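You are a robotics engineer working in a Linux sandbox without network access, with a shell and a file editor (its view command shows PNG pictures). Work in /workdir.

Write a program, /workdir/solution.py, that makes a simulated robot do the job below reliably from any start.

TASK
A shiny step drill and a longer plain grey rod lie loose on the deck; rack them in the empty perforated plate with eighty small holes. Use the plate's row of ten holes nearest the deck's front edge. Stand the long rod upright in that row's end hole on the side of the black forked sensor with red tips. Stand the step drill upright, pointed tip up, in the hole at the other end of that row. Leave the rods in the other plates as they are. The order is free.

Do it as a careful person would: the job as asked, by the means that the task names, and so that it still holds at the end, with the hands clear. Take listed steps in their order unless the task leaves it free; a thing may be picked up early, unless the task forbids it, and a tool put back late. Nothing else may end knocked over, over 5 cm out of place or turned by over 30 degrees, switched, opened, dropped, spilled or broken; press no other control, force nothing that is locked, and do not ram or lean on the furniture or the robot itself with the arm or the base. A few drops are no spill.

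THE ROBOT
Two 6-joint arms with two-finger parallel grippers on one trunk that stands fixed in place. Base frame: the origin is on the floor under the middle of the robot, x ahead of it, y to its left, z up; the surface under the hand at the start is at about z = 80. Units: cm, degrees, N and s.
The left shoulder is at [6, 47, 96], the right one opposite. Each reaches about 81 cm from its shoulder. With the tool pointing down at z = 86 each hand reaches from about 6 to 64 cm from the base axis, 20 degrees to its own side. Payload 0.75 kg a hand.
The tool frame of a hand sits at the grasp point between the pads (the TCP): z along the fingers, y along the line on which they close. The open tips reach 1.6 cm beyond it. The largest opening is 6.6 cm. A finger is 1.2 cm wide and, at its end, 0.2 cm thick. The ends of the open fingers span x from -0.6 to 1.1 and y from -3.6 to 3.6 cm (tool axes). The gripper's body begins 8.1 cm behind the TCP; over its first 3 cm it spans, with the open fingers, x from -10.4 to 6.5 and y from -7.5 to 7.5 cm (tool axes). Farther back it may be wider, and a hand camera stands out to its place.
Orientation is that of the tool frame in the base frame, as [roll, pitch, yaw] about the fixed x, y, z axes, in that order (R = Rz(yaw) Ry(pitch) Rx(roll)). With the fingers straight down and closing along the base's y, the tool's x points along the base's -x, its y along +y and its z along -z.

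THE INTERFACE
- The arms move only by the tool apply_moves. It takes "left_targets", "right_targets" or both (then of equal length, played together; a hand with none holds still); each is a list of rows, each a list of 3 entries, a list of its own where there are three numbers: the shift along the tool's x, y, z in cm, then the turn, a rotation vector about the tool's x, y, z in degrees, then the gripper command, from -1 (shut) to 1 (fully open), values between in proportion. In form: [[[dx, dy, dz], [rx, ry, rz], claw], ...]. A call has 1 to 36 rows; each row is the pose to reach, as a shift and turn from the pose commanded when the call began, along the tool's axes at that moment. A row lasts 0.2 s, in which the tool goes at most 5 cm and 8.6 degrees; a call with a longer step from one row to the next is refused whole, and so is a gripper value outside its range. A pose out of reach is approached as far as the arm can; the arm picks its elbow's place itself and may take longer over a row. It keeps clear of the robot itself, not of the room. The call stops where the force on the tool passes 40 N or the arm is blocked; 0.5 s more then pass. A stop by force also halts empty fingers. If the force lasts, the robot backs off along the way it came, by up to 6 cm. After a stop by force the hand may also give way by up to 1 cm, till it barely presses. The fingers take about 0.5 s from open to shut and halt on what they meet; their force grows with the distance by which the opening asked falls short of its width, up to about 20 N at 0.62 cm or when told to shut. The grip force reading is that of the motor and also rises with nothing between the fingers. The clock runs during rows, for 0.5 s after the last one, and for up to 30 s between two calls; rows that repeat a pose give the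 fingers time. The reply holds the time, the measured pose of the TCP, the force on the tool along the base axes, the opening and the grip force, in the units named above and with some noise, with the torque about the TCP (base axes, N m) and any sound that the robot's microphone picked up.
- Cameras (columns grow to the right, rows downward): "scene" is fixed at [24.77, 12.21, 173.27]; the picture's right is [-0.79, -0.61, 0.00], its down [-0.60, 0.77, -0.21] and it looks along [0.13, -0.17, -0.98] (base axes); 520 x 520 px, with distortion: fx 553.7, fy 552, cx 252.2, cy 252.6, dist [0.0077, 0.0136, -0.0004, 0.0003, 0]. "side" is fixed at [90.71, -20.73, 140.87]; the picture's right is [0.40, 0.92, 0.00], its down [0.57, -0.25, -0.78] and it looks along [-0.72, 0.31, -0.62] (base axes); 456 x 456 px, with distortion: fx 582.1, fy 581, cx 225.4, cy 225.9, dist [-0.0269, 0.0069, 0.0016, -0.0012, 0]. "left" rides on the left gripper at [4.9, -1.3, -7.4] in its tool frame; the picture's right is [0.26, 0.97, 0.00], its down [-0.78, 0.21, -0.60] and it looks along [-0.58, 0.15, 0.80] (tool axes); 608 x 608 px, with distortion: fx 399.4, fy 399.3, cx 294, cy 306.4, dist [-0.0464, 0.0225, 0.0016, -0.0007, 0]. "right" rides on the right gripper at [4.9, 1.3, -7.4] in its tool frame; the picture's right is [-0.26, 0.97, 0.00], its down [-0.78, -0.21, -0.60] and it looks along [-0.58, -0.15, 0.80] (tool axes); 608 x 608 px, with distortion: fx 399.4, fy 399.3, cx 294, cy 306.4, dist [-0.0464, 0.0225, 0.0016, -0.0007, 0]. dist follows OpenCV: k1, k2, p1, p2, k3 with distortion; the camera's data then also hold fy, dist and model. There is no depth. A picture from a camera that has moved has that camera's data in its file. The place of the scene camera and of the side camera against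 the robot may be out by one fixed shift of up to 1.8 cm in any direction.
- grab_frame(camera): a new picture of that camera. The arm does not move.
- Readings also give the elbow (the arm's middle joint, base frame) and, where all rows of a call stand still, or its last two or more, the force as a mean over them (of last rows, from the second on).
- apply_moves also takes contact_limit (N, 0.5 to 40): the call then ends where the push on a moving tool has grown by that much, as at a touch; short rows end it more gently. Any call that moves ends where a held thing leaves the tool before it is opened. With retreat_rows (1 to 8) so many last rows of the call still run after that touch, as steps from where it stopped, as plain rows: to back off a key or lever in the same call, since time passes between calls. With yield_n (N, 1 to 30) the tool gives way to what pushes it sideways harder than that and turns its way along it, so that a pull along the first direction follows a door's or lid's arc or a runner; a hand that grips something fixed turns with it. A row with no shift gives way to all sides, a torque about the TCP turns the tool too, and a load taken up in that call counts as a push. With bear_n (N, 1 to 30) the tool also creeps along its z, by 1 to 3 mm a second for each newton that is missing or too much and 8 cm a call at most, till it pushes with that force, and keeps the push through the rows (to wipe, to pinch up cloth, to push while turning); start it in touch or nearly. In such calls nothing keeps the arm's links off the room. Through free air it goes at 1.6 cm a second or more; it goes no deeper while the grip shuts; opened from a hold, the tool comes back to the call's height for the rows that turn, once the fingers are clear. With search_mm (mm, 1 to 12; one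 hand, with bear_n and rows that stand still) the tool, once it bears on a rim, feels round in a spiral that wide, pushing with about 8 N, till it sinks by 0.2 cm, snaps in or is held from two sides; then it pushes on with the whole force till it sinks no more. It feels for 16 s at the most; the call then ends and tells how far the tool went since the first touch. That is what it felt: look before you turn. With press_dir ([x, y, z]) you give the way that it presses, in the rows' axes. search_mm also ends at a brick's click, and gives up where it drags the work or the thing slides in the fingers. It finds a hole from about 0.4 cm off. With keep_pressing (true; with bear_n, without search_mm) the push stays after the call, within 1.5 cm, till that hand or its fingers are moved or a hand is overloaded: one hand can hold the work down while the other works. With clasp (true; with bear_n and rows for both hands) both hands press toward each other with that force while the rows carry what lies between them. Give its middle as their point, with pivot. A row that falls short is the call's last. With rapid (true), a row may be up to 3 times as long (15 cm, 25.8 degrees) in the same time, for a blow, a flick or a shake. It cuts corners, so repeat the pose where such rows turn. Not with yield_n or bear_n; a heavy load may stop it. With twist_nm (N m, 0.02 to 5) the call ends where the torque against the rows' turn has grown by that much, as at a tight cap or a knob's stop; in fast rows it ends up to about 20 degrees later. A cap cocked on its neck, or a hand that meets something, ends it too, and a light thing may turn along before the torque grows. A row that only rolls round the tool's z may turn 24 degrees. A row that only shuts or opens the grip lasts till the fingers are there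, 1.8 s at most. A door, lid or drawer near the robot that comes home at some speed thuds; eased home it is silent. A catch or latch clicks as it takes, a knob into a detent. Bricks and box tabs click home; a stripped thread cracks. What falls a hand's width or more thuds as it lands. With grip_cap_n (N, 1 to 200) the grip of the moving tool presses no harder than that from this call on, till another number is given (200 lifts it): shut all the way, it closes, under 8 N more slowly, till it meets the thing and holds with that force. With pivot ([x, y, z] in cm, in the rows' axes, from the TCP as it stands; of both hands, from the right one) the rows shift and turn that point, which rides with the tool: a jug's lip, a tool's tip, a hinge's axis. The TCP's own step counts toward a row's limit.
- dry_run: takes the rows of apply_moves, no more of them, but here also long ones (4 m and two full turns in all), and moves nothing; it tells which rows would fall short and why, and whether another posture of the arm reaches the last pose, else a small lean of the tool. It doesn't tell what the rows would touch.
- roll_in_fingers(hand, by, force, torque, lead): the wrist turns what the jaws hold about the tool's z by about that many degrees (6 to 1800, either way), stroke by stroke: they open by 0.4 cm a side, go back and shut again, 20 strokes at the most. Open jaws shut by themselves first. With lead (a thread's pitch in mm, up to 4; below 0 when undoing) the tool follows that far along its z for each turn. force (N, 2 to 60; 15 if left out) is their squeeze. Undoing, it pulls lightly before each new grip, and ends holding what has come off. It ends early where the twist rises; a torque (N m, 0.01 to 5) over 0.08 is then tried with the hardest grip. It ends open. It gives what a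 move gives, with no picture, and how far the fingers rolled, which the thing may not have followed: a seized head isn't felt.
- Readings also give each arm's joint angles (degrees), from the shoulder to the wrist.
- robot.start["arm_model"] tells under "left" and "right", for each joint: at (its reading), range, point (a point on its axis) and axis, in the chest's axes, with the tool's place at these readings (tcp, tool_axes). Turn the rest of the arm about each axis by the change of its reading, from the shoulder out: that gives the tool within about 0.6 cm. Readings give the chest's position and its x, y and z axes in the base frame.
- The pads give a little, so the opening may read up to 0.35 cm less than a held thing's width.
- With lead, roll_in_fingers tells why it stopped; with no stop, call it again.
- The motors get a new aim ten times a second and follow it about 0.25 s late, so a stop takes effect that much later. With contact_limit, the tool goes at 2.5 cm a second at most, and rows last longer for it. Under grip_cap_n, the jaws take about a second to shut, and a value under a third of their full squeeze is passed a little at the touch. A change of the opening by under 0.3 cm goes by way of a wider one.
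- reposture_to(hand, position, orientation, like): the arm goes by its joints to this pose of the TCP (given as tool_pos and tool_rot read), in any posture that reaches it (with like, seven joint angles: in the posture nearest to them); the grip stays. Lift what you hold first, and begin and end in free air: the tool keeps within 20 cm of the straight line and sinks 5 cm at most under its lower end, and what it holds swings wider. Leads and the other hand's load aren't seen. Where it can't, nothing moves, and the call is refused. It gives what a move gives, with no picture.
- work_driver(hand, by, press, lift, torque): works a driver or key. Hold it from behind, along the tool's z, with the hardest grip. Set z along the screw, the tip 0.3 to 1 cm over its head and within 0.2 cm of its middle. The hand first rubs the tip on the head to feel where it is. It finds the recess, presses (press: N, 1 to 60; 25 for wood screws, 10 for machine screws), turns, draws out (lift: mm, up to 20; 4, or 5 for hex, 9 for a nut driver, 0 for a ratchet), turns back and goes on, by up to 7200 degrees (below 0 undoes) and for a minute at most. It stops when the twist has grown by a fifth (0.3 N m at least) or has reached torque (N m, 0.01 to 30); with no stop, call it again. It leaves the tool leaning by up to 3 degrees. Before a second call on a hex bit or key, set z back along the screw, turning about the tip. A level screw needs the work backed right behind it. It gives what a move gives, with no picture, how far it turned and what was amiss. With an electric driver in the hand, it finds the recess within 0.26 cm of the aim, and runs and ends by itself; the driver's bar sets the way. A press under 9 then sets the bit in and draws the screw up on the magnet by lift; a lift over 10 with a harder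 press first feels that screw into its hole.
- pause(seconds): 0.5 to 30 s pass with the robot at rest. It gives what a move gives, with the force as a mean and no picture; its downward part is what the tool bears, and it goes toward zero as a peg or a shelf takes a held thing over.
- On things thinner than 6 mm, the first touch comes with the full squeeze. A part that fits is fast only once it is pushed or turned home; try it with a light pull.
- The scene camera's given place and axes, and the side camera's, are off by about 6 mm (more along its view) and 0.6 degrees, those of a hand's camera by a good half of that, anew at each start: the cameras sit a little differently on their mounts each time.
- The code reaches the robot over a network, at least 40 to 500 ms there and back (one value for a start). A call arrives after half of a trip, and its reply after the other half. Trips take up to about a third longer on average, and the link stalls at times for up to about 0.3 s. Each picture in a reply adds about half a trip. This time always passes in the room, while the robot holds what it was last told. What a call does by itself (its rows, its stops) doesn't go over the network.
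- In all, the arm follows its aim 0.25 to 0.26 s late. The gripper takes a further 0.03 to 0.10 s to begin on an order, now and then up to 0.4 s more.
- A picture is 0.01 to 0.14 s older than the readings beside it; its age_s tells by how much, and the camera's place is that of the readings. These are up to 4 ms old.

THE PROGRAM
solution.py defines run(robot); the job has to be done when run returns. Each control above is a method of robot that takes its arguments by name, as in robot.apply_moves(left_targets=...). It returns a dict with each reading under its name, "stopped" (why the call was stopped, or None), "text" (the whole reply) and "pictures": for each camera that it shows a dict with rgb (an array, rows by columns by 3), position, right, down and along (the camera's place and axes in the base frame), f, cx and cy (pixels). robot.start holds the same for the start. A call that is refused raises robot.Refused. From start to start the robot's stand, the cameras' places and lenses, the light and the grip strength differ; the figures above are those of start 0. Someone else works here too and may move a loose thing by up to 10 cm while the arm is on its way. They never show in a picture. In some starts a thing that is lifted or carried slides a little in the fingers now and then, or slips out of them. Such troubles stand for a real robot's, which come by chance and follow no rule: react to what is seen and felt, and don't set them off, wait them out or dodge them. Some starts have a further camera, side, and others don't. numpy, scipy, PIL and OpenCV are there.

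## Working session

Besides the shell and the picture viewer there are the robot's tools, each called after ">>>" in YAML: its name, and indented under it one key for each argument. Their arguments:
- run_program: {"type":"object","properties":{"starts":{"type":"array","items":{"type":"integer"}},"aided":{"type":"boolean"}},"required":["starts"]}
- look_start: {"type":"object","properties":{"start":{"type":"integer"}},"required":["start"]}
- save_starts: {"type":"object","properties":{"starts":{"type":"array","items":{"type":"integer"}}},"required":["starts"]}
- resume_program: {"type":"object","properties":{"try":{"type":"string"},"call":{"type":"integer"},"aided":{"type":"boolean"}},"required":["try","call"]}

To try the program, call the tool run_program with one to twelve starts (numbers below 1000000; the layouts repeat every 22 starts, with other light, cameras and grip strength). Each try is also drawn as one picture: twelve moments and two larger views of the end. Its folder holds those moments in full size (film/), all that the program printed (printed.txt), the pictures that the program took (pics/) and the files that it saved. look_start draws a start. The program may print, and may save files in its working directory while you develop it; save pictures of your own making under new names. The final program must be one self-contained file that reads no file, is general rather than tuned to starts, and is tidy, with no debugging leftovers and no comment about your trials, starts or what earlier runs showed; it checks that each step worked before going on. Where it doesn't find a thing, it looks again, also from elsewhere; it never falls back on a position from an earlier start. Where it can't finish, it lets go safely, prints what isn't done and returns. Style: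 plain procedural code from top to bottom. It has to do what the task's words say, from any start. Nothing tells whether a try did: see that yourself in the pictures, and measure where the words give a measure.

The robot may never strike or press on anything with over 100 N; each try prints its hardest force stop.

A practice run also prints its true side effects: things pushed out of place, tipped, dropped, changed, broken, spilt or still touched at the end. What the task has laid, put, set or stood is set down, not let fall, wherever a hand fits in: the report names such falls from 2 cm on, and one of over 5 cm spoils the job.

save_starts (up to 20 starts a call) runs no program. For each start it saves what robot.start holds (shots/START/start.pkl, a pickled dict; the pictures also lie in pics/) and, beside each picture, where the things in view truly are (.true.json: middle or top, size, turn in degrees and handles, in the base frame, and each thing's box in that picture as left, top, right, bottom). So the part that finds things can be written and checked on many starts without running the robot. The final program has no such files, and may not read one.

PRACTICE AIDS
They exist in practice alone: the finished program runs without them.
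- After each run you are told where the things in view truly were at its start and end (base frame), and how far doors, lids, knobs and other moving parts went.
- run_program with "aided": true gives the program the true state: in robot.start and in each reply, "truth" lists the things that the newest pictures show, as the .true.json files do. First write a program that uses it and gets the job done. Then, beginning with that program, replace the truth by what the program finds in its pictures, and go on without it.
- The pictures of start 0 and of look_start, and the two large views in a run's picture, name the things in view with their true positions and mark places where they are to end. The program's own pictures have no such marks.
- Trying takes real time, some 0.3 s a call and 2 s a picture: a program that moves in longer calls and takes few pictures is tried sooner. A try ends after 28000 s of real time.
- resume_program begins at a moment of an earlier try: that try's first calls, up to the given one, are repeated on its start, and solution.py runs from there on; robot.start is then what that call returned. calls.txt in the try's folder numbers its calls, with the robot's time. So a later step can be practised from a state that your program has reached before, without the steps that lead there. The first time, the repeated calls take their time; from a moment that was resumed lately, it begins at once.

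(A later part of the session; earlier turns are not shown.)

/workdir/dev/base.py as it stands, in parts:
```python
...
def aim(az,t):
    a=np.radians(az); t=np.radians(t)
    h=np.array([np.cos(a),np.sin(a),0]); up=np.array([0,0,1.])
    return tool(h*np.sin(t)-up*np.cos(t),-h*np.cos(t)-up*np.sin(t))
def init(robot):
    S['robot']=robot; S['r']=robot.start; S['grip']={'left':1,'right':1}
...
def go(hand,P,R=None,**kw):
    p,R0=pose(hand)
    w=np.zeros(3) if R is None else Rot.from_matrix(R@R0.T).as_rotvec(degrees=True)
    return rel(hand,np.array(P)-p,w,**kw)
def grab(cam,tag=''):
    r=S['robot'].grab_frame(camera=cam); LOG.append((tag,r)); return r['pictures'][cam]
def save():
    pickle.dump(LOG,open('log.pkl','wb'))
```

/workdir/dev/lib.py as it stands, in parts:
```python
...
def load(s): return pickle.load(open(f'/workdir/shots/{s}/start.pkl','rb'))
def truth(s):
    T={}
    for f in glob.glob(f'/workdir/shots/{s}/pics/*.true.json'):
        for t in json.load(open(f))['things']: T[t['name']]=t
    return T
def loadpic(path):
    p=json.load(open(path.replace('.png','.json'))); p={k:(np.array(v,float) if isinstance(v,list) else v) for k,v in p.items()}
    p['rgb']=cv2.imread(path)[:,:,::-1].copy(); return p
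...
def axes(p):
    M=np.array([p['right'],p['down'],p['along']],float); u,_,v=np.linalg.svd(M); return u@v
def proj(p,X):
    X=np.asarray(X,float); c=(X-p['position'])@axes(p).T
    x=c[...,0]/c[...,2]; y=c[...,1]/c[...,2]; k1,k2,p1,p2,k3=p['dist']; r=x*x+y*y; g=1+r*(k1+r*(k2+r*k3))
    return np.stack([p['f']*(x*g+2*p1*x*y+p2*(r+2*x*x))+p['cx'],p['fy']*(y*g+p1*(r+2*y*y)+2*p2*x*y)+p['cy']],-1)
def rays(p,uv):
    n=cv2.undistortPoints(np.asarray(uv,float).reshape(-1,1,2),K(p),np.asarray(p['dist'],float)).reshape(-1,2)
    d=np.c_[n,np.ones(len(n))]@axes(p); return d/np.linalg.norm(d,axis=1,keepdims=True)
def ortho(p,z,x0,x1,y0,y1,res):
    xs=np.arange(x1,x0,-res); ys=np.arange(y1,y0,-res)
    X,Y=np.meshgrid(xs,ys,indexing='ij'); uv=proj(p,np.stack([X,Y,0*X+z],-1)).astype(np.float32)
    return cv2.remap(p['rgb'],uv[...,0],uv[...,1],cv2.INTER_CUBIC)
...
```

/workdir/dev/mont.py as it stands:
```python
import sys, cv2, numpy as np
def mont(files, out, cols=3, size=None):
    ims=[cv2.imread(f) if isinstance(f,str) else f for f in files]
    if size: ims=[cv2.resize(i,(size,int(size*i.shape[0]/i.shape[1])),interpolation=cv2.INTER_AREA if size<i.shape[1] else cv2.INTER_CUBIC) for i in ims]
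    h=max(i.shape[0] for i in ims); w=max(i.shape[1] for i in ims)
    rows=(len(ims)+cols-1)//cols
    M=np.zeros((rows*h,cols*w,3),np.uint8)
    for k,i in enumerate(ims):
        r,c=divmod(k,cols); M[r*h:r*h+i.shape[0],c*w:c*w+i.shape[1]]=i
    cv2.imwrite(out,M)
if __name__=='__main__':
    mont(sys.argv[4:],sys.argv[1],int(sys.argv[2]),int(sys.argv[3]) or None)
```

View /workdir/dev/m1.png

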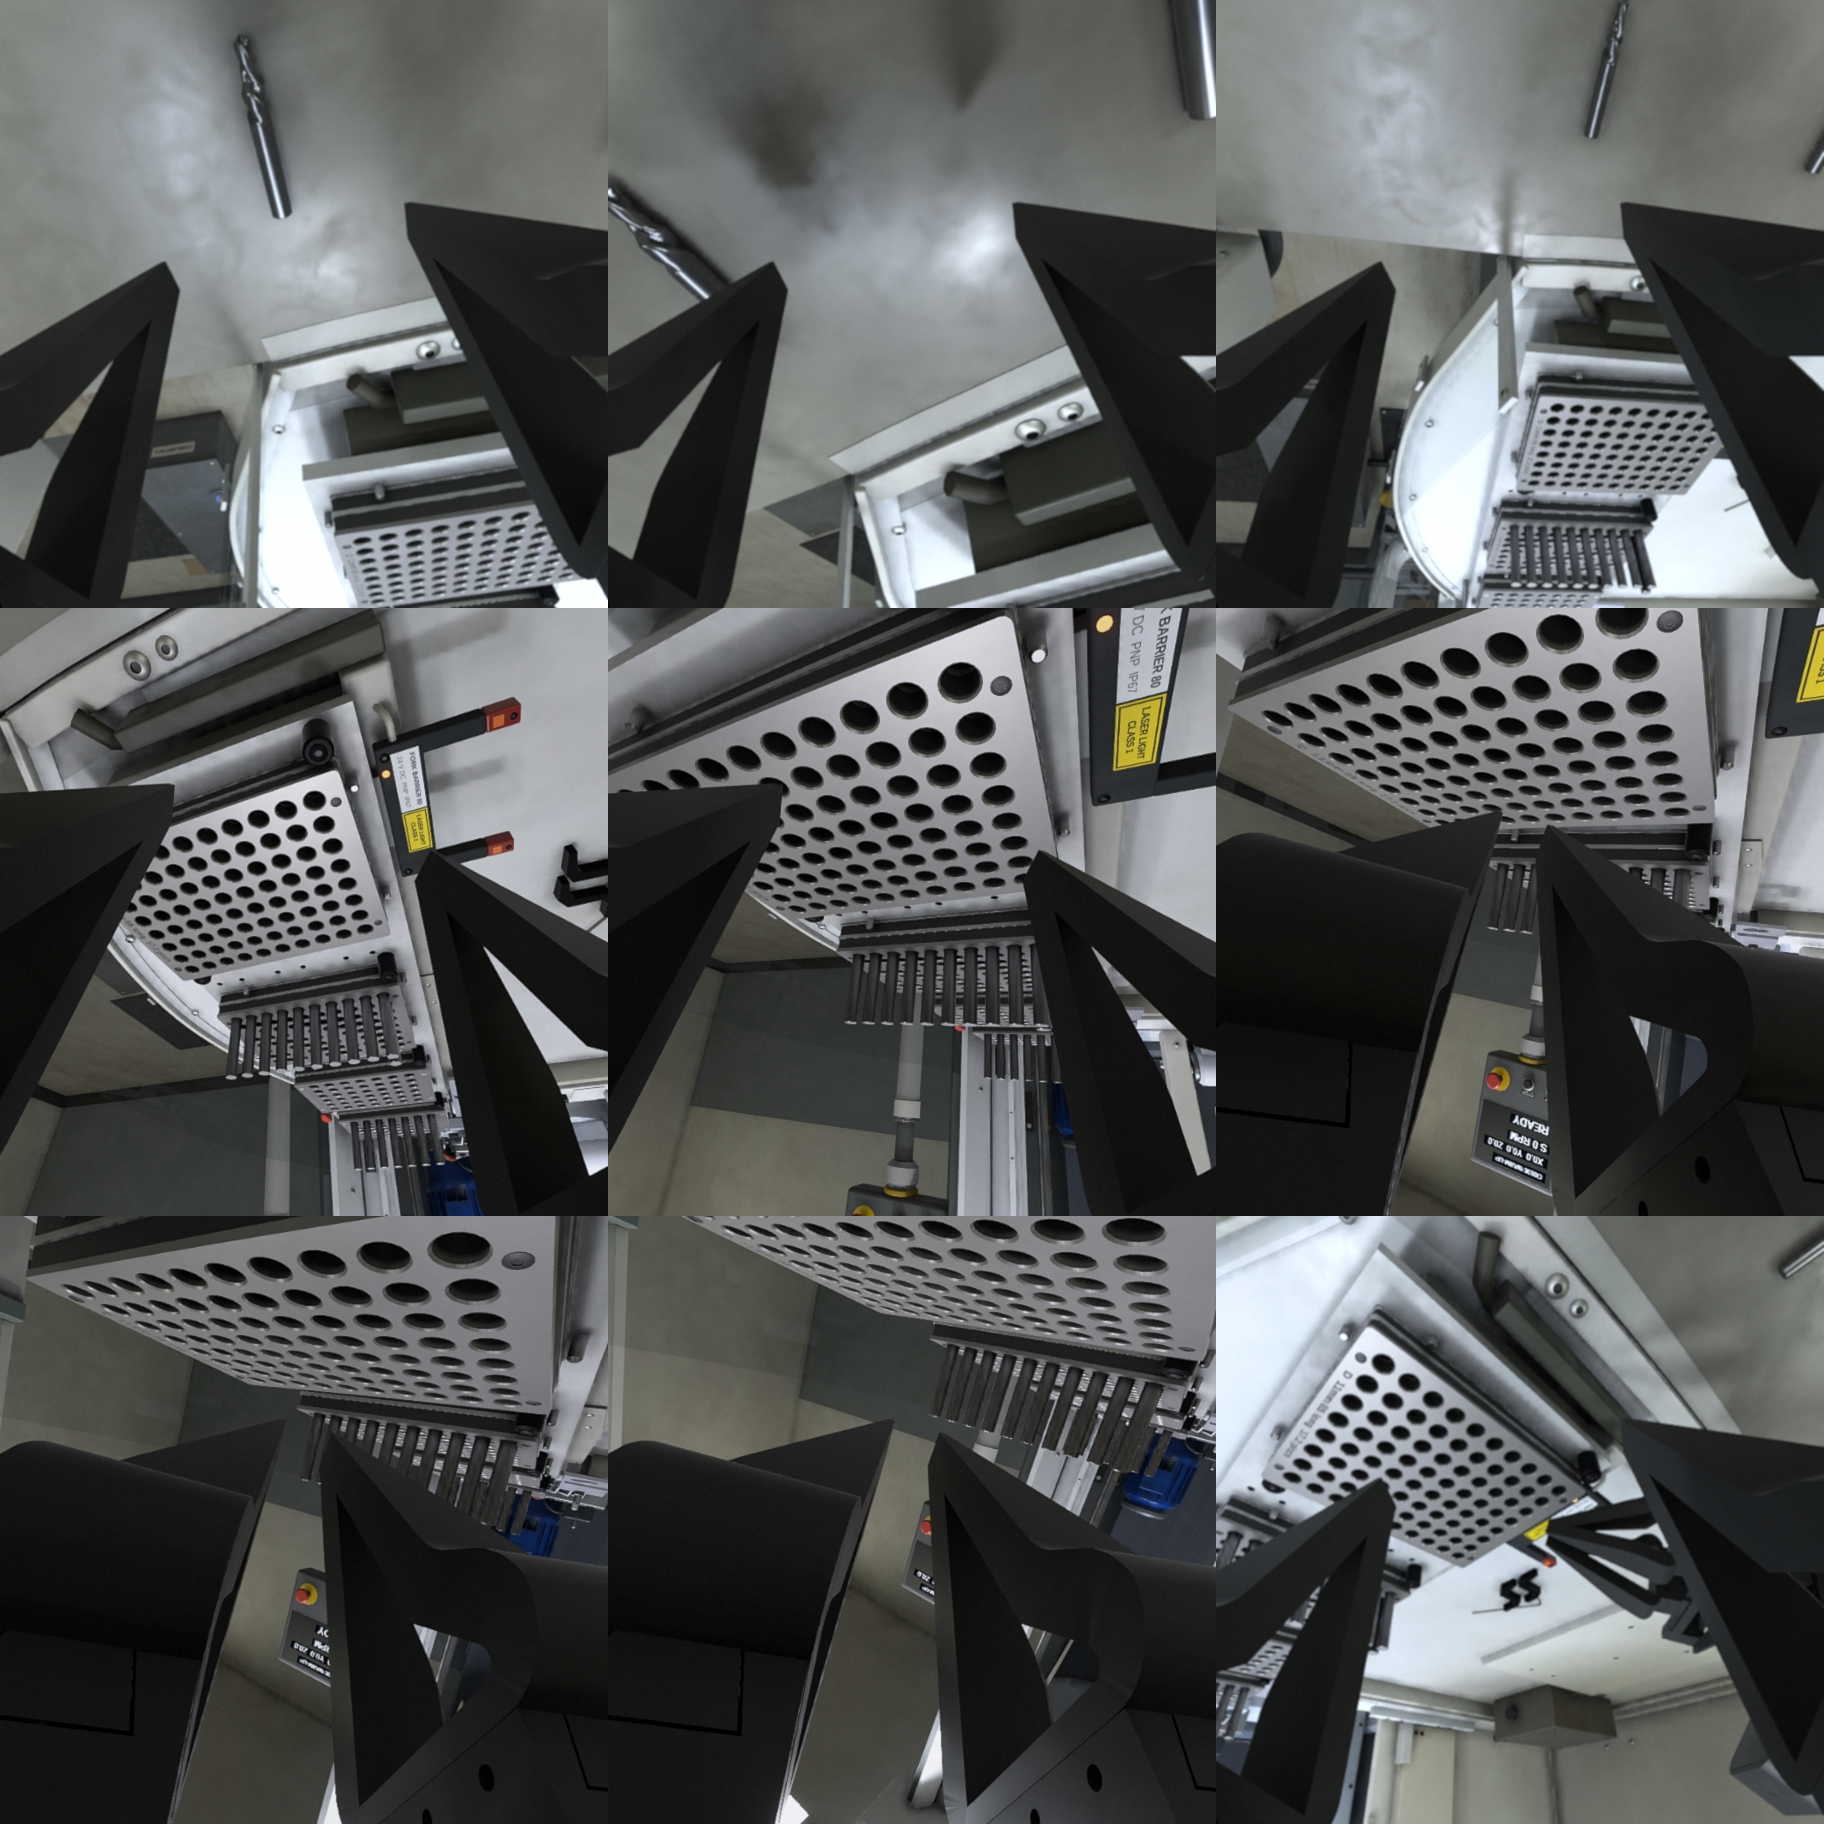

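```bash
cd /workdir; cat > dev/plate0.py <<'E'
import sys; sys.path.insert(0,'/workdir/dev')
from lib import *
from scipy.spatial import cKDTree
np.set_printoptions(precision=2,suppress=True,linewidth=170)
PITCH=1.72
def dark_ovals(pic):
    g=cv2.GaussianBlur(cv2.cvtColor(pic['rgb'],cv2.COLOR_RGB2GRAY).astype(np.float32),(0,0),0.6)
    found=[]
    for size in (15,71):
        bg=cv2.morphologyEx(g,cv2.MORPH_CLOSE,cv2.getStructuringElement(cv2.MORPH_RECT,(size,size)))
        for level in (0.72,0.55):
            cs,_=cv2.findContours((g<level*bg).astype(np.uint8),cv2.RETR_LIST,cv2.CHAIN_APPROX_NONE)
            for c in cs:
                if len(c)<10 or len(c)>260 or c.min()<1 or c.max()>len(g)-2: continue
                a=cv2.contourArea(c,True)
                if a>-8: continue
                (u,v),(w,h),ang=cv2.fitEllipse(c)
                if not 0.88<-a/(np.pi*w*h/4+1e-9)<1.08: continue
                found.append((u,v,w+1,h+1,ang))
    out=[]
    for f in sorted(found,key=lambda f:-f[2]*f[3]):
        if all(np.hypot(f[0]-o[0],f[1]-o[1])>0.5*o[2] for o in out): out.append(f)
    return np.array(out).reshape(-1,5)
def on_plane(pic,uv,z):
    d=rays(pic,uv); return pic['position']+d*((z-pic['position'][2])/np.minimum(d[:,2],-1e-3))[:,None]
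def lattices(pic,z=89):
    ov=dark_ovals(pic)
    P=on_plane(pic,ov[:,:2],z)
    size=ov[:,3]/pic['f']*((P-pic['position'])@pic['along'])
    ok=(size>0.7)&(size<2.2); ov=ov[ok]; P=P[ok,:2]
    res=[]; used=np.zeros(len(P),bool); tree=cKDTree(P)
    for s in np.argsort(-ov[:,2]):
        if used[s]: continue
        d=P-P[s]; n=np.linalg.norm(d,axis=1); near=[k for k in np.argsort(n)[1:7] if 0.6*PITCH<n[k]<1.5*PITCH]
        if len(near)<3: continue
        a=max(near,key=lambda k:abs(d[k,0])/n[k]); b=max(near,key=lambda k:abs(d[k,1])/n[k])
        A=d[a]*np.sign(d[a,0]); B=d[b]*np.sign(d[b,1])
        if A[0]<0.85*n[a] or B[1]<0.85*n[b]: continue
        cells={(0,0):s}; queue=[((0,0),A,B)]
        while queue:
            (i,j),A,B=queue.pop(0)
            for di,dj in ((1,0),(-1,0),(0,1),(0,-1)):
                if (i+di,j+dj) in cells: continue
                e,k=tree.query(P[cells[i,j]]+di*A+dj*B)
                if e<0.22*PITCH and k not in cells.values():
                    cells[i+di,j+dj]=k; step=P[k]-P[cells[i,j]]
                    queue.append(((i+di,j+dj),(A+step*di)/2 if di else A,(B+step*dj)/2 if dj else B))
        if len(cells)>=10:
            ks=list(cells.values()); used[ks]=True
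            res.append((np.array(list(cells)),ov[ks],P[ks]))
    return res
def moved(pic,x,about):
    R=Rot.from_rotvec(x[:3],degrees=True).as_matrix(); q=dict(pic)
    q['position']=about+R@(pic['position']-about)+x[3:6]
    q['right'],q['down'],q['along']=axes(pic)@R.T
    return q
if __name__=='__main__':
    import glob
    for f in sorted(glob.glob(sys.argv[1]+'/pics/*.png')):
        pic=loadpic(f)
        for ij,ov,P in lattices(pic):
            ij=ij-[ij[:,0].min(),ij[:,1].max()]
            yaw=np.radians(0.75); Rz=np.array([[np.cos(yaw),-np.sin(yaw)],[np.sin(yaw),np.cos(yaw)]])
            X=np.c_[ij*PITCH@Rz.T+[56.2,8.26],np.full(len(ij),89.)]
            about=pic['position']+8.9*pic['along']
            r=least_squares(lambda x:(proj(moved(pic,x,about),X)-ov[:,:2]).ravel(),np.zeros(6),loss='soft_l1',f_scale=0.5)
            print(f[-14:],len(ij),np.ptp(ij,axis=0)+1,'rot',r.x[:3],'shift',r.x[3:],'rms %.2f'%r.fun.std())
E
python3 dev/plate0.py runs/004_start0; for s in 3 6 9; do python3 dev/plate0.py shots/$s; done
```

```text
s/000_left.png 45 [8 8] rot [ 1.52 -3.69  2.3 ] shift [ 0.59 -1.96  0.63] rms 0.53
/000_right.png 62 [8 9] rot [2.77 0.08 3.61] shift [-0.81  2.51  0.85] rms 0.18
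/000_scene.png 80 [ 8 10] rot [-0.27  1.47 -0.5 ] shift [2.39 0.8  0.08] rms 0.10
/000_scene.png 21 [5 7] rot [0.12 0.49 1.39] shift [-26.71   4.14  -0.46] rms 0.06
s/000_side.png 68 [ 8 10] rot [ 0.48 -0.9  -0.33] shift [-0.81 -0.25 -1.17] rms 0.10
s/002_left.png 77 [ 8 10] rot [ 1.76 -3.36  2.52] shift [ 0.66 -0.25  0.35] rms 0.11
/004_right.png 64 [ 8 10] rot [ 2.54 -0.48  3.16] shift [-0.87  0.8   0.69] rms 0.20
/005_scene.png 76 [ 8 10] rot [-0.32  1.55 -0.54] shift [2.5  0.89 0.16] rms 0.14
/005_scene.png 21 [5 7] rot [0.14 0.49 1.4 ] shift [-26.76   4.11  -0.37] rms 0.07
/009_right.png 78 [ 8 10] rot [ 2.64 -0.6   3.42] shift [-0.74  0.6   0.7 ] rms 0.22
s/012_left.png 75 [ 8 10] rot [ 1.38 -2.77  3.13] shift [ 0.3  -0.49  0.41] rms 0.43
s/014_left.png 66 [ 8 10] rot [ 0.82 -2.29  1.33] shift [-0.09 -0.78  0.46] rms 0.75
s/016_left.png 75 [ 8 10] rot [ 0.1  -1.63 -0.32] shift [-0.58 -1.09  0.53] rms 0.30
s/018_left.png 73 [ 8 11] rot [-0.76 -0.86 -2.14] shift [-1.08 -3.09  0.57] rms 0.73
s/021_left.png 58 [ 7 10] rot [-0.93 -0.71 -2.97] shift [-3.35 -1.75  0.55] rms 0.46
/023_right.png 75 [ 8 10] rot [ 4.19 -3.43  3.6 ] shift [-0.25  0.42  2.54] rms 0.26
s/024_side.png 68 [ 8 10] rot [ 0.59 -0.68 -0.34] shift [-0.65 -0.33 -1.3 ] rms 0.11
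/025_scene.png 60 [ 8 10] rot [-0.43  1.39 -0.52] shift [ 2.31  1.02 -0.01] rms 0.11
/025_scene.png 21 [5 7] rot [0.02 0.59 1.34] shift [-26.62   4.34  -0.31] rms 0.07
s/000_left.png 29 [8 5] rot [-1.53 -0.58  1.92] shift [-0.94 -0.4   0.64] rms 0.43
/000_right.png 10 [7 2] rot [-0.44  6.49 -4.03] shift [-4.71 12.42  7.3 ] rms 0.55
/000_scene.png 80 [ 8 10] rot [0.64 1.12 0.46] shift [ 2.34 -0.27 -0.19] rms 0.10
s/000_side.png 22 [5 8] rot [ 1.99 -0.48  1.68] shift [-22.95  -1.75  -3.49] rms 0.10
s/000_side.png 80 [ 8 10] rot [ 1.35 -0.96 -0.28] shift [-0.97 -1.77 -2.41] rms 0.09
s/000_left.png 69 [ 9 10] rot [-2.09  0.14  2.47] shift [ 0.15 -0.22 -0.19] rms 0.36
/000_right.png 67 [8 9] rot [ 0.36 -1.02 -1.82] shift [-0.2   2.27 -0.3 ] rms 0.25
/000_scene.png 55 [ 6 10] rot [ 1.35  2.72 -0.32] shift [ 3.23 -0.63 -0.44] rms 0.16
s/000_side.png 13 [4 7] rot [-1.9  -0.28  1.77] shift [-25.57   2.66  -4.02] rms 0.07
s/000_side.png 80 [ 8 10] rot [-1.12 -0.51  0.2 ] shift [-0.66  1.55 -2.74] rms 0.10
s/000_left.png 58 [8 9] rot [ 0.08 -0.45 -3.01] shift [-0.37 -0.32  0.88] rms 0.25
/000_right.png 28 [8 5] rot [-5.13 -1.82  2.16] shift [0.59 8.32 1.04] rms 0.37
/000_scene.png 80 [ 8 10] rot [ 0.23  1.52 -0.24] shift [ 2.06 -0.65 -0.09] rms 0.11
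s/000_side.png 80 [ 8 10] rot [ 0.   -1.37 -0.07] shift [-2.   -1.09 -0.43] rms 0.09
```

```bash
cd /workdir; cat > dev/t3.py <<'E'
import sys; sys.path.insert(0,'/workdir/dev')
from plate0 import *
from mont import mont
def calib(pic,y0):
    best=None
    for ij,ov,P in lattices(pic):
        if len(ij)<40 or np.ptp(ij[:,1])!=9: continue
        ij=ij-[ij[:,0].min(),ij[:,1].max()]
        yaw=np.radians(0.75); Rz=np.array([[np.cos(yaw),-np.sin(yaw)],[np.sin(yaw),np.cos(yaw)]])
        X=np.c_[ij*PITCH@Rz.T+[56.2,y0],np.full(len(ij),89.)]
        about=pic['position']
        r=least_squares(lambda x:np.r_[(proj(moved(pic,x,about),X)-ov[:,:2]).ravel()/0.15,x[:3]/0.4,x[3:]/0.8],np.zeros(6))
        if np.abs(r.x[3:]).max()<4: return moved(pic,r.x,about),r.x
    return None,None
if __name__=='__main__':
  ims=[]
  for s in range(22):
    d=load(s); y0=truth(s)['plate D row 1 hole 1']['top'][1]
    for c in ('scene','side'):
        q,x=calib(d['pictures'][c],y0)
        print(s,c,d['pictures'][c]['position']-[0,y0-8.26,0],x)
E
python3 dev/t3.py
```

```text
0 scene [ 24.77  12.17 173.27] [-0.22  1.3  -0.47  2.38  0.79 -0.03]
0 side [ 90.71 -20.77 140.87] [ 0.46 -0.88 -0.31 -0.88 -0.27 -1.1 ]
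1 scene [ 48.78  -2.   172.92] [ 0.39  2.32 -0.01  2.3  -0.92 -0.97]
1 side [ 90.82 -43.55 180.29] [ 1.19 -0.43 -0.34 -1.59 -1.59 -1.48]
2 scene [ 52.55  -6.23 171.08] [ 1.62  1.14  0.23  2.32 -2.98 -0.96]
2 side [ 83.25  68.41 168.39] [-0.69 -0.07  0.09 -0.73 -0.48 -2.05]
3 scene [ 35.13  -4.58 174.49] [ 0.53  0.88  0.43  2.16 -0.16 -0.34]
3 side [ 90.33 -39.   184.3 ] [ 1.18 -0.9  -0.24 -0.95 -1.65 -2.26]
4 scene [  4.37  13.83 169.39] [-0.35  0.7   0.1   1.53  0.4  -0.04]
4 side [ 74.36 -31.51 151.15] [ 1.24  0.25 -0.15  0.13 -0.98 -2.42]
5 scene [ 54.29  -1.64 171.86] [ 0.2   1.19 -0.14  1.4  -1.48 -0.91]
5 side [115.52   4.65 172.09] [ 0.08 -0.55  0.15 -1.57 -0.63 -0.12]
6 scene [ 52.76  -0.35 171.57] [ 0.43  0.98 -0.37  1.15  0.52 -0.73]
6 side [ 80.77  53.51 182.9 ] [-0.99 -0.48  0.17 -0.66  1.56 -2.62]
7 scene [ 17.59  -7.28 172.57] [ 0.38  0.81 -0.03  1.14 -0.36 -0.21]
7 side [ 88.89  17.69 144.31] [-0.84 -1.18  0.31 -1.55  0.62 -0.52]
8 scene [ 21.3   -2.75 174.67] [-0.    0.83 -0.    1.2  -0.16 -0.86]
8 side [ 92.63 -11.51 141.89] [ 0.88 -0.74 -0.64 -1.36 -0.24 -0.68]
9 scene [ 20.04   1.81 174.09] [ 0.2   1.34 -0.25  2.04 -0.58 -0.22]
9 side [111.26   0.72 175.76] [-0.03 -1.27 -0.06 -2.01 -1.01 -0.39]
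10 scene [ 10.8    8.73 171.13] [ 0.05  1.02 -0.52  1.3   0.78  0.55]
10 side [-40.76 -46.63 167.18] None
11 scene [ 54.99  -7.83 170.17] [ 1.71  0.85  0.33  1.9  -2.47 -1.92]
11 side [ 37.43  54.29 151.11] [-0.44  0.29 -0.19  1.    0.15 -1.65]
12 scene [ 45.98 -23.21 169.03] [ 1.61  0.75 -0.36  1.05 -1.56 -1.64]
12 side [ 92.6   22.14 189.3 ] [-0.9  -0.92  0.25 -2.29  1.58  0.15]
13 scene [ 22.39  -0.23 174.31] [ 0.27  1.17 -0.49  1.98  0.01 -0.01]
13 side [ 78.45 -32.84 149.9 ] [ 1.1  -0.35 -0.47 -0.76 -0.19 -2.33]
14 scene [ 46.54   2.42 173.19] [-0.36  2.24 -0.03  2.1   0.36 -1.64]
14 side [ 94.79  18.23 135.15] [-0.09 -0.62  0.17 -1.45 -0.13 -1.15]
15 scene [ 45.    -6.06 173.81] [ 0.4   2.05  0.51  2.72 -0.43 -1.22]
15 side [ 83.07  36.8  189.14] [-1.06 -0.63  0.35 -1.56  1.86 -2.24]
16 scene [ 20.95  -7.77 173.24] [ 0.32  1.13  0.68  1.81 -0.49 -0.32]
16 side [ 79.6  -13.66 155.35] [ 1.06 -1.15 -0.05 -1.29 -1.16 -1.33]
17 scene [ 37.12  -1.5  174.48] [ 0.04  1.38 -0.24  2.85 -0.08 -0.22]
17 side [ 35.99  74.71 179.59] [-0.36 -0.11 -0.13  1.28  0.25 -2.53]
18 scene [ 23.87  -2.32 174.18] [-0.14  1.28  0.5   1.79 -0.4  -0.31]
18 side [ 83.93 -11.9  151.77] [ 0.92 -1.11 -0.48 -1.25 -1.65 -1.5 ]
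19 scene [ 62.25   1.05 169.28] [-0.44 -0.21 -0.36 -0.51  0.91 -1.91]
19 side [104.66  44.68 173.8 ] [-0.48 -1.04  0.3  -1.49  1.66 -1.83]
20 scene [ 55.16  -0.47 170.97] [-0.25  0.93  0.59  0.92 -0.19 -1.62]
20 side [ 80.41 -72.85 164.23] [ 0.46 -0.41 -0.19 -0.41 -0.25 -2.66]
21 scene [  9.23   2.82 171.03] [ 0.23  0.16 -0.27  1.03  0.51 -0.12]
21 side [ 76.37  38.77 145.3 ] [-0.58 -0.4  -0.15  0.28  1.13 -1.53]
```

```bash
cd /workdir; cat > dev/t4.py <<'E'
import sys; sys.path.insert(0,'/workdir/dev')
from plate0 import *
obs=[]
for s in range(22):
    d=load(s); y0=round((truth(s)['step drill']['centre'][1]+8))
    for c in ('scene','side'):
        pic=d['pictures'][c]
        for ij,ov,P in lattices(pic):
            if len(ij)<40 or np.ptp(ij[:,1])!=9 or P[:,0].min()>60: continue
            ij=ij-[ij[:,0].min(),ij[:,1].max()]
            Q=on_plane(pic,ov[:,:2],89)[:,:2]-[0,y0]
            A=np.linalg.lstsq(np.c_[ij,np.ones(len(ij))],Q,rcond=None)[0]
            print(s,c,pic['position']-[0,y0,0],np.round(A.ravel(),3).tolist())
E
python3 dev/t4.py
```

```text
0 scene [ 24.77  12.21 173.27] [1.755, 0.031, -0.035, 1.734, 55.995, 8.052]
0 side [ 90.71 -20.73 140.87] [1.782, 0.021, -0.025, 1.76, 55.198, 8.751]
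1 scene [ 48.78  -2.06 172.92] [1.769, 0.026, -0.026, 1.745, 57.332, 8.701]
1 side [ 90.82 -43.61 180.29] [1.74, 0.027, -0.022, 1.715, 56.544, 8.09]
2 scene [ 52.55  -6.29 171.08] [1.749, 0.02, -0.022, 1.728, 55.539, 8.981]
2 side [ 83.25  68.35 168.39] [1.749, 0.022, -0.026, 1.729, 56.283, 8.624]
3 scene [ 35.13  -4.54 174.49] [1.744, 0.011, -0.015, 1.731, 55.534, 7.607]
3 side [ 90.33 -38.96 184.3 ] [1.765, 0.019, -0.019, 1.738, 54.805, 8.778]
4 scene [  4.37  13.77 169.39] [1.75, 0.016, -0.012, 1.731, 56.033, 8.155]
4 side [ 74.36 -31.57 151.15] [1.767, 0.032, -0.02, 1.746, 55.761, 8.798]
5 scene [ 54.29  -1.6  171.86] [1.757, 0.03, -0.03, 1.735, 56.456, 9.594]
5 side [115.52   4.69 172.09] [1.744, 0.019, -0.017, 1.733, 56.499, 8.998]
6 scene [ 52.76  -0.31 171.57] [1.753, 0.034, -0.037, 1.733, 56.393, 7.242]
6 side [ 80.77  53.55 182.9 ] [1.759, 0.026, -0.024, 1.735, 55.407, 7.394]
7 scene [ 17.59  -7.34 172.57] [1.75, 0.026, -0.03, 1.734, 56.515, 8.156]
7 side [ 88.89  17.63 144.31] [1.765, 0.025, -0.026, 1.737, 55.972, 8.349]
8 scene [ 21.3   -2.71 174.67] [1.763, 0.024, -0.023, 1.749, 56.779, 8.653]
8 side [ 92.63 -11.47 141.89] [1.763, 0.038, -0.027, 1.743, 56.078, 7.647]
9 scene [ 20.04   1.85 174.09] [1.766, 0.03, -0.034, 1.743, 56.514, 8.838]
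9 side [111.26   0.76 175.76] [1.772, 0.024, -0.025, 1.748, 55.282, 9.43]
10 scene [ 10.8    8.67 171.13] [1.748, 0.035, -0.04, 1.726, 56.49, 7.749]
11 scene [ 54.99  -7.79 170.17] [1.765, 0.017, -0.018, 1.745, 55.543, 8.669]
11 side [ 37.43  54.33 151.11] [1.763, 0.021, -0.023, 1.747, 56.074, 7.625]
12 scene [ 45.98 -23.27 169.03] [1.752, 0.04, -0.044, 1.728, 56.049, 7.953]
12 side [ 92.6   22.08 189.3 ] [1.73, 0.021, -0.023, 1.711, 56.761, 8.298]
13 scene [ 22.39  -0.29 174.31] [1.754, 0.038, -0.042, 1.735, 56.12, 8.144]
13 side [ 78.45 -32.9  149.9 ] [1.776, 0.032, -0.029, 1.752, 55.623, 8.214]
14 scene [ 46.54   2.36 173.19] [1.786, 0.022, -0.022, 1.761, 57.559, 8.511]
14 side [ 94.79  18.17 135.15] [1.791, 0.026, -0.02, 1.775, 55.842, 8.167]
15 scene [ 45.    -6.02 173.81] [1.773, 0.013, -0.01, 1.752, 56.771, 8.317]
15 side [ 83.07  36.84 189.14] [1.757, 0.019, -0.019, 1.737, 55.967, 7.816]
16 scene [ 20.95  -7.83 173.24] [1.76, 0.005, -0.007, 1.74, 56.597, 8.003]
16 side [ 79.6  -13.72 155.35] [1.769, 0.017, -0.017, 1.747, 55.655, 8.585]
17 scene [ 37.12  -1.56 174.48] [1.75, 0.031, -0.031, 1.733, 55.472, 8.365]
17 side [ 35.99  74.65 179.59] [1.759, 0.03, -0.024, 1.749, 55.343, 6.976]
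18 scene [ 23.87  -2.38 174.18] [1.763, 0.009, -0.006, 1.743, 56.795, 8.672]
18 side [ 83.93 -11.96 151.77] [1.781, 0.031, -0.028, 1.76, 55.309, 9.19]
19 scene [ 62.25   0.99 169.28] [1.778, 0.037, -0.036, 1.757, 56.197, 8.001]
19 side [104.66  44.62 173.8 ] [1.784, 0.031, -0.022, 1.757, 54.584, 6.401]
20 scene [ 55.16  -0.43 170.97] [1.774, 0.006, -0.006, 1.752, 56.673, 9.003]
20 side [ 80.41 -72.81 164.23] [1.776, 0.016, -0.026, 1.757, 55.074, 10.299]
21 scene [  9.23   2.86 171.03] [1.729, 0.03, -0.036, 1.725, 55.496, 7.688]
21 side [ 76.37  38.81 145.3 ] [1.762, 0.036, -0.032, 1.745, 55.12, 6.887]
```

```bash
cd /workdir; sed -i 's/ij\*PITCH@Rz.T/ij*[1.74,1.72]@Rz.T/; s/np.radians(0.75)/np.radians(0.85)/' dev/t3.py dev/plate0.py; python3 dev/t3.py | head -12;  python3 dev/plate0.py runs/004_start0 | grep -E "left|right"; cat > dev/t5.py <<'E'
import sys; sys.path.insert(0,'/workdir/dev')
from t3 import *
ims=[]
for s,c in ((7,'side'),(14,'side'),(2,'side'),(13,'side'),(11,'side'),(17,'side')):
    d=load(s); y0=truth(s)['plate D row 1 hole 1']['top'][1]; dy=y0-8.26
    q,x=calib(d['pictures'][c],y0)
    uv=proj(q,[48,-13+dy,86]); k=4
    u0,v0=(uv-55).astype(int)
    Mx=np.array([[k,0,-k*u0],[0,k,-k*v0]],float)
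    im=cv2.warpAffine(q['rgb'][:,:,::-1],Mx,(440,440),flags=cv2.INTER_CUBIC)
    cv2.putText(im,f'{s} {u0} {v0}',(5,15),0,0.5,(0,255,0))
    ims.append(im)
mont(ims,'/workdir/dev/m1.png',3)
E
python3 dev/t5.py
```

```text
0 scene [ 24.77  12.17 173.27] [ 0.19  0.13 -0.2   0.63  0.04 -0.53]
0 side [ 90.71 -20.77 140.87] [-0.11 -0.18  0.1   0.1   0.37 -0.99]
1 scene [ 48.78  -2.   172.92] [-0.06  0.51  0.   -0.28 -0.26 -1.09]
1 side [ 90.82 -43.55 180.29] [ 0.32  0.06  0.01 -0.23 -0.41 -0.31]
2 scene [ 52.55  -6.23 171.08] [ 0.15 -0.2   0.16  0.43 -0.93 -0.47]
2 side [ 83.25  68.41 168.39] [-0.04  0.15  0.01 -0.05 -0.71 -0.58]
3 scene [ 35.13  -4.58 174.49] [ 0.28 -0.68  0.45 -0.1   0.2  -0.91]
3 side [ 90.33 -39.   184.3 ] [ 0.28 -0.31  0.12  0.54 -0.28 -1.2 ]
4 scene [  4.37  13.83 169.39] [-0.15 -0.09  0.34  0.4  -0.09 -0.69]
4 side [ 74.36 -31.51 151.15] [ 0.25  0.59  0.13  0.86 -0.18 -1.34]
5 scene [ 54.29  -1.64 171.86] [-0.25  0.12 -0.13 -0.09 -0.83 -0.71]
5 side [115.52   4.65 172.09] [ 0.12  0.4   0.22 -0.09 -0.62 -0.95]
s/000_left.png 45 [8 8] rot [ 1.59 -4.13  2.5 ] shift [ 0.52 -2.07  0.43] rms 0.53
/000_right.png 62 [8 9] rot [ 2.67 -0.36  3.58] shift [-0.93  2.58  0.6 ] rms 0.19
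s/002_left.png 77 [ 8 10] rot [ 2.   -3.79  2.89] shift [ 0.43 -0.41  0.32] rms 0.11
/004_right.png 64 [ 8 10] rot [ 2.5  -0.7   3.17] shift [-0.82  0.81  0.59] rms 0.20
/009_right.png 78 [ 8 10] rot [ 2.47 -0.95  3.29] shift [-0.86  0.69  0.62] rms 0.23
s/012_left.png 75 [ 8 10] rot [ 1.63 -3.3   3.48] shift [ 0.15 -0.59  0.39] rms 0.46
s/014_left.png 66 [ 8 10] rot [ 1.06 -2.65  1.7 ] shift [-0.15 -0.81  0.49] rms 0.67
s/016_left.png 75 [ 8 10] rot [ 0.27 -1.88 -0.01] shift [-0.64 -1.1   0.56] rms 0.27
s/018_left.png 73 [ 8 11] rot [-0.66 -1.02 -1.82] shift [-1.11 -3.1   0.58] rms 0.75
s/021_left.png 58 [ 7 10] rot [-0.86 -0.86 -2.69] shift [-3.38 -1.77  0.55] rms 0.36
/023_right.png 75 [ 8 10] rot [ 3.9  -3.93  3.48] shift [-0.38  0.51  2.52] rms 0.25
```

View /workdir/dev/m1.png

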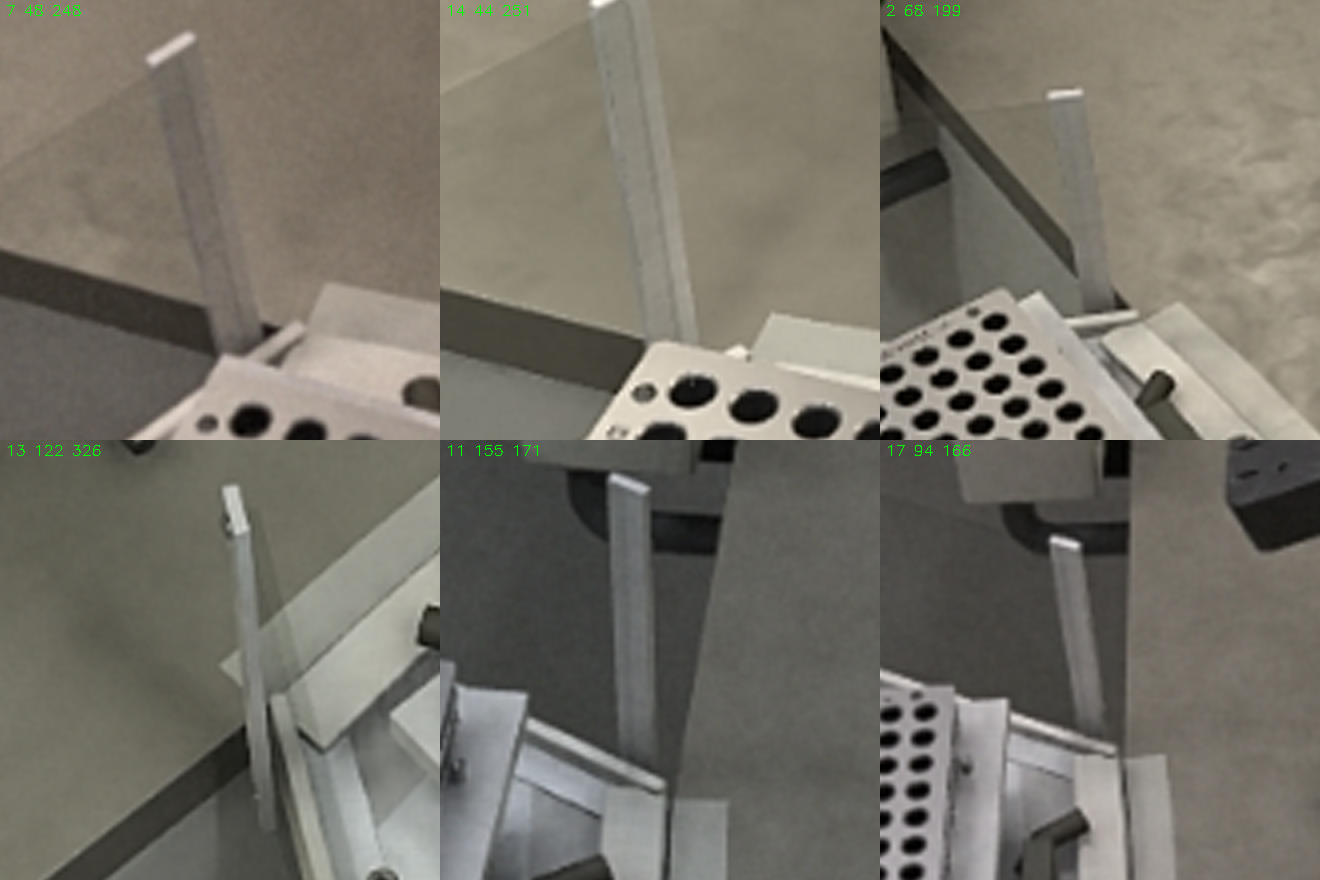

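```bash
cd /workdir; cat > dev/t6.py <<'E'
import sys; sys.path.insert(0,'/workdir/dev')
from t3 import *
C={}
def cam(s,c='side'):
    if (s,c) not in C:
        d=load(s); y0=truth(s)['plate D row 1 hole 1']['top'][1]; dy=y0-8.26
        q,x=calib(d['pictures'][c],y0); q['dy']=dy; C[s,c]=q
    return C[s,c]
def world(s,c='side'):
    q=dict(cam(s,c)); q['position']=q['position']-[0,q['dy'],0]; return q
if __name__=='__main__':
    O={7:(48,248),2:(68,199),13:(122,326),11:(155,171),17:(94,166)}
    for name,pts in (('post front',{7:(192,36),2:(202,93),13:(231,48),11:(208,50),17:(200,106)}),('post back',{7:(152,62),2:(169,96),13:(241,90),11:(170,37),17:(170,100)})):
        ps=[world(s) for s in pts]; uv=[np.array(O[s])+np.array(pts[s])/4 for s in pts]
        X=tri(ps,uv); print(name,X,[np.round(proj(p,X)-u,1) for p,u in zip(ps,uv)])
    ims=[]
    for z in (80,82,84):
        acc=[]
        for s,c in ((2,'side'),(1,'side'),(19,'scene')):
            acc.append(cv2.cvtColor(ortho(cam(s,c),z,10,32,-25,25,0.1),cv2.COLOR_RGB2GRAY).astype(float))
        ims+= [np.clip(a*3,0,255).astype(np.uint8)[...,None].repeat(3,2) for a in acc]
    mont(ims,'/workdir/dev/m1.png',3)
E
python3 dev/t6.py
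```

```text
post front [ 48.24 -12.34  95.13] [array([ 0.1, -0.3]), array([ 0.1, -0.2]), array([-0.7, -0.1]), array([-0.2,  0.4]), array([-0.4,  0.2])]
post back [ 49.66 -12.93  95.19] [array([-0.2, -0. ]), array([0. , 0.1]), array([0.5, 0.2]), array([0.2, 0.1]), array([ 0.1, -0.2])]
```

View /workdir/dev/m1.png

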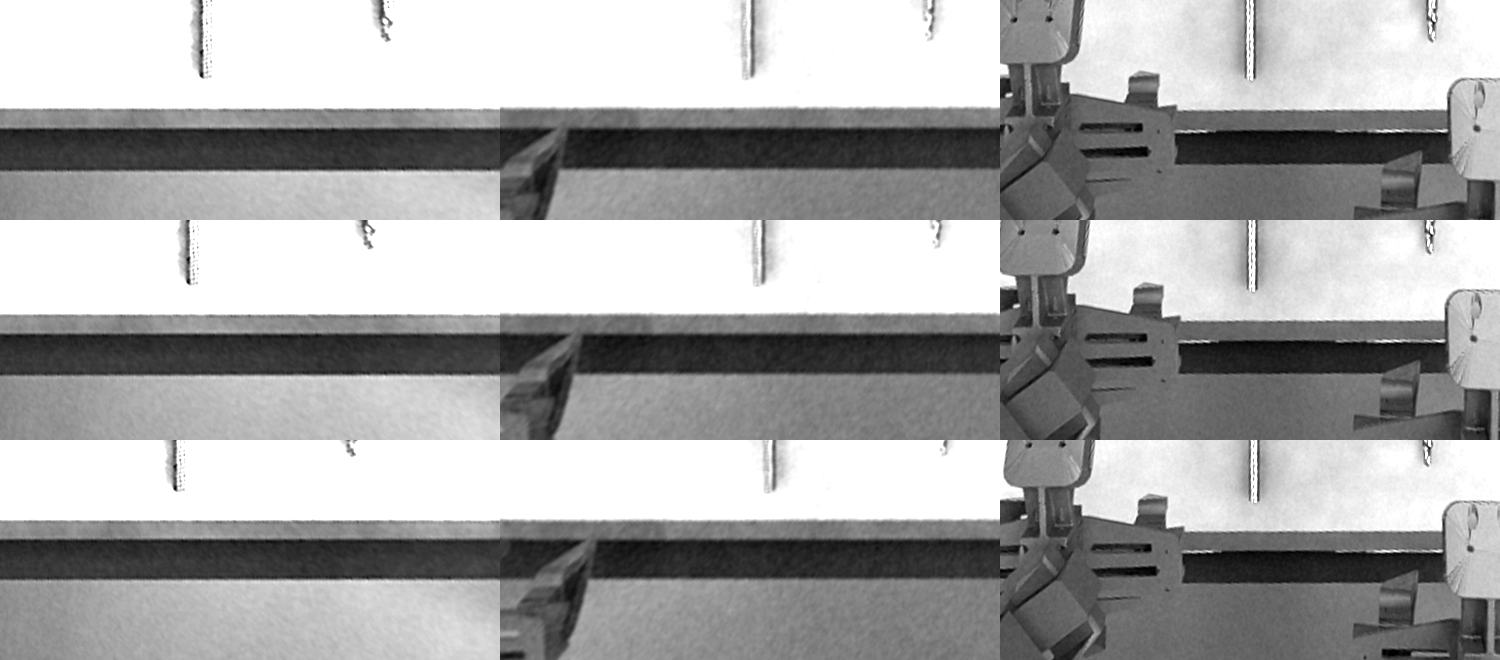

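```bash
cd /workdir; cat dev/base.py > solution.py; cat >> solution.py <<'E'
def run(robot):
    init(robot)
    go('left',[32,18,104],aim(-90,40),tag='a')
    go('right',[32,-6,92],aim(0,0),tag='b',grip=-0.4); grab('left')
    go('right',[32,-6,92],aim(90,0),tag='b'); grab('left')
    go('right',[32,-6,92],aim(0,0),tag='b')
    go('right',[30,-20,104],aim(0,0),tag='b')
    go('left',[48,0,100],aim(-50,35),tag='a'); grab('left')
    go('left',[44,-2,96],aim(-65,45),tag='a'); grab('left')
    go('left',[40,20,104],aim(-40,0),tag='a')
    go('right',[44,-22,104],aim(40,0),tag='b'); grab('right')
    go('right',[34,-12,100],aim(10,20),tag='b'); grab('right')
    save()
E
```

```text
(no output)
```

>>> run_program:
  starts: [3]

```text
start 3: the program ran to its end; ended at 27 s after 16 calls; force stops 0; side effects: none; picture: runs/005_start3/film.png
truly, at the start (base frame, cm): long carbide rod middle [30.6, 10.0, 80.5], turned -90.0 degrees; plate D row 1 hole 1 top [56.2, 8.3, 86.5], turned -89.0 degrees; step drill middle [32.4, -8.0, 80.5], turned -90.0 degrees; plate D row 1 hole 10 top [56.4, -7.2, 86.5], turned -89.0 degrees; green start button middle [48.6, -38.5, 85.0], slid to -0.0 (shut 0.0, open 0.4); jaws drawer middle [40.2, 23.5, 68.7], slid to 0.0 (shut 0.0, open 42.0); eighty-hole perforated plate middle [62.4, 0.6, 87.6], turned -89.0 degrees; blue count clear button middle [48.6, -48.5, 85.0], slid to -0.0 (shut 0.0, open 0.4)
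truly, at the end (base frame, cm): long carbide rod middle [30.6, 10.0, 80.5], turned -90.0 degrees; plate D row 1 hole 1 top [56.2, 8.3, 86.5], turned -89.0 degrees; step drill middle [32.4, -8.0, 80.5], turned -90.0 degrees; plate D row 1 hole 10 top [56.4, -7.2, 86.5], turned -89.0 degrees; eighty-hole perforated plate middle [62.4, 0.6, 87.6], turned -89.0 degrees; green start button middle [48.6, -38.5, 85.0], slid to -0.0 (shut 0.0, open 0.4); jaws drawer middle [40.2, 23.5, 68.7], slid to 0.0 (shut 0.0, open 42.0); thin carbide rod middle [78.8, 7.8, 90.7], turned -90.0 degrees; thin carbide rod middle [78.8, 6.1, 90.7], turned -53.0 degrees; thin carbide rod middle [78.8, 4.4, 90.7], turned -16.0 degrees; thin carbide rod middle [80.6, 7.8, 90.7], turned -90.0 degrees; thin carbide rod middle [78.8, 2.7, 90.7], turned 21.0 degrees; thin carbide rod middle [78.6, -7.6, 90.7], turned -117.0 degrees
truly, parts that move: green start button slides from 0 (shut) to 4 (open) mm: -0 at the start, -0 to -0 on the way, -0 at the end; jaws drawer slides from 0 (shut) to 420 (open) mm: 0 at the start, 0 to 0 on the way, 0 at the end; blue count clear button slides from 0 (shut) to 4 (open) mm: -0 at the start, -0 to -0 on the way, -0 at the end; black stop button slides from 0 (shut) to 4 (open) mm: -0 at the start, -0 to -0 on the way, -0 at the end; cell light switch turns from 0 (shut) to 90 (open) degrees: 90 at the start, 90 to 90 on the way, 90 at the end
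a (2.1s) left t 4.1 [32.2, 17.88, 103.96] [179.8, 40.1, 90.1] F [9.0, -6.7, 2.1] gap 6.61 0.1 q [31.9, -8.1, 0.0, 112.2, 39.6, 58.6, -73.9] None []
b (1.3s) right t 6.1 [32.0, -6.41, 92.34] [-179.6, 0.1, 179.9] F [-8.5, -15.4, -1.1] gap 1.98 0.0 q [57.5, 27.8, 0.0, 76.6, -0.2, 75.9, 57.6] None []
b (2.7s) right t 10.1 [31.95, -5.82, 92.15] [179.9, 0.4, -90.4] F [-6.4, -11.4, -0.6] gap 1.98 0.2 q [57.6, 28.4, 0.0, 75.9, 0.3, 75.4, -32.1] None []
b (2.4s) right t 14.0 [32.1, -5.76, 91.98] [179.9, 0.4, -179.1] F [0.1, -0.4, 3.3] gap 1.98 0.0 q [57.8, 28.8, 0.0, 75.6, -0.2, 75.4, 56.9] None []
b (2.3s) right t 16.3 [30.22, -19.48, 103.03] [-179.4, -0.8, 179.5] F [10.0, 12.3, 3.5] gap 1.98 0.0 q [48.6, 2.3, 0.0, 93.0, 0.2, 85.7, 48.9] None []
a (1.8s) left t 18.9 [47.91, 0.35, 100.43] [-179.8, 35.1, 130.0] F [-16.2, 18.5, -5.7] gap 6.61 0.1 q [47.6, 32.9, 0.0, 59.4, 2.0, 52.7, -3.3] None []
a (0.9s) left t 20.2 [44.12, -2.34, 93.95] [-180.0, 42.7, 114.8] F [16.1, -17.3, -1.9] gap 6.61 0.1 q [48.8, 31.8, 0.0, 77.2, 21.6, 31.3, -30.9] None []
a (1.9s) left t 23.0 [39.7, 20.09, 103.59] [-179.0, 0.8, 140.2] F [-1.4, 1.0, -8.3] gap 6.61 0.0 q [38.1, 13.7, 0.0, 76.7, 1.1, 89.0, -1.7] None []
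b (1.5s) right t 25.0 [43.42, -22.27, 105.0] [179.5, 1.0, -140.2] F [-15.7, -10.0, -8.4] gap 1.98 0.1 q [33.2, 17.3, 0.0, 68.7, 0.6, 93.1, -6.6] None []
b (1.2s) right t 27.0 [34.43, -12.05, 98.91] [-178.7, 18.8, -169.1] F [9.3, 14.9, 3.0] gap 1.98 0.0 q [57.2, 10.7, 0.0, 92.0, -15.7, 65.9, 51.4] None []
```

```bash
cd /workdir; R=$(ls -d runs/* | tail -1); cd $R/pics; ls *.png; python3 /workdir/dev/mont.py /workdir/dev/m1.png 3 500 $(ls *.png | grep -v ^000)
```

```text
000_left.png
000_right.png
000_scene.png
000_side.png
004_left.png
006_left.png
011_left.png
014_left.png
017_right.png
020_right.png
```

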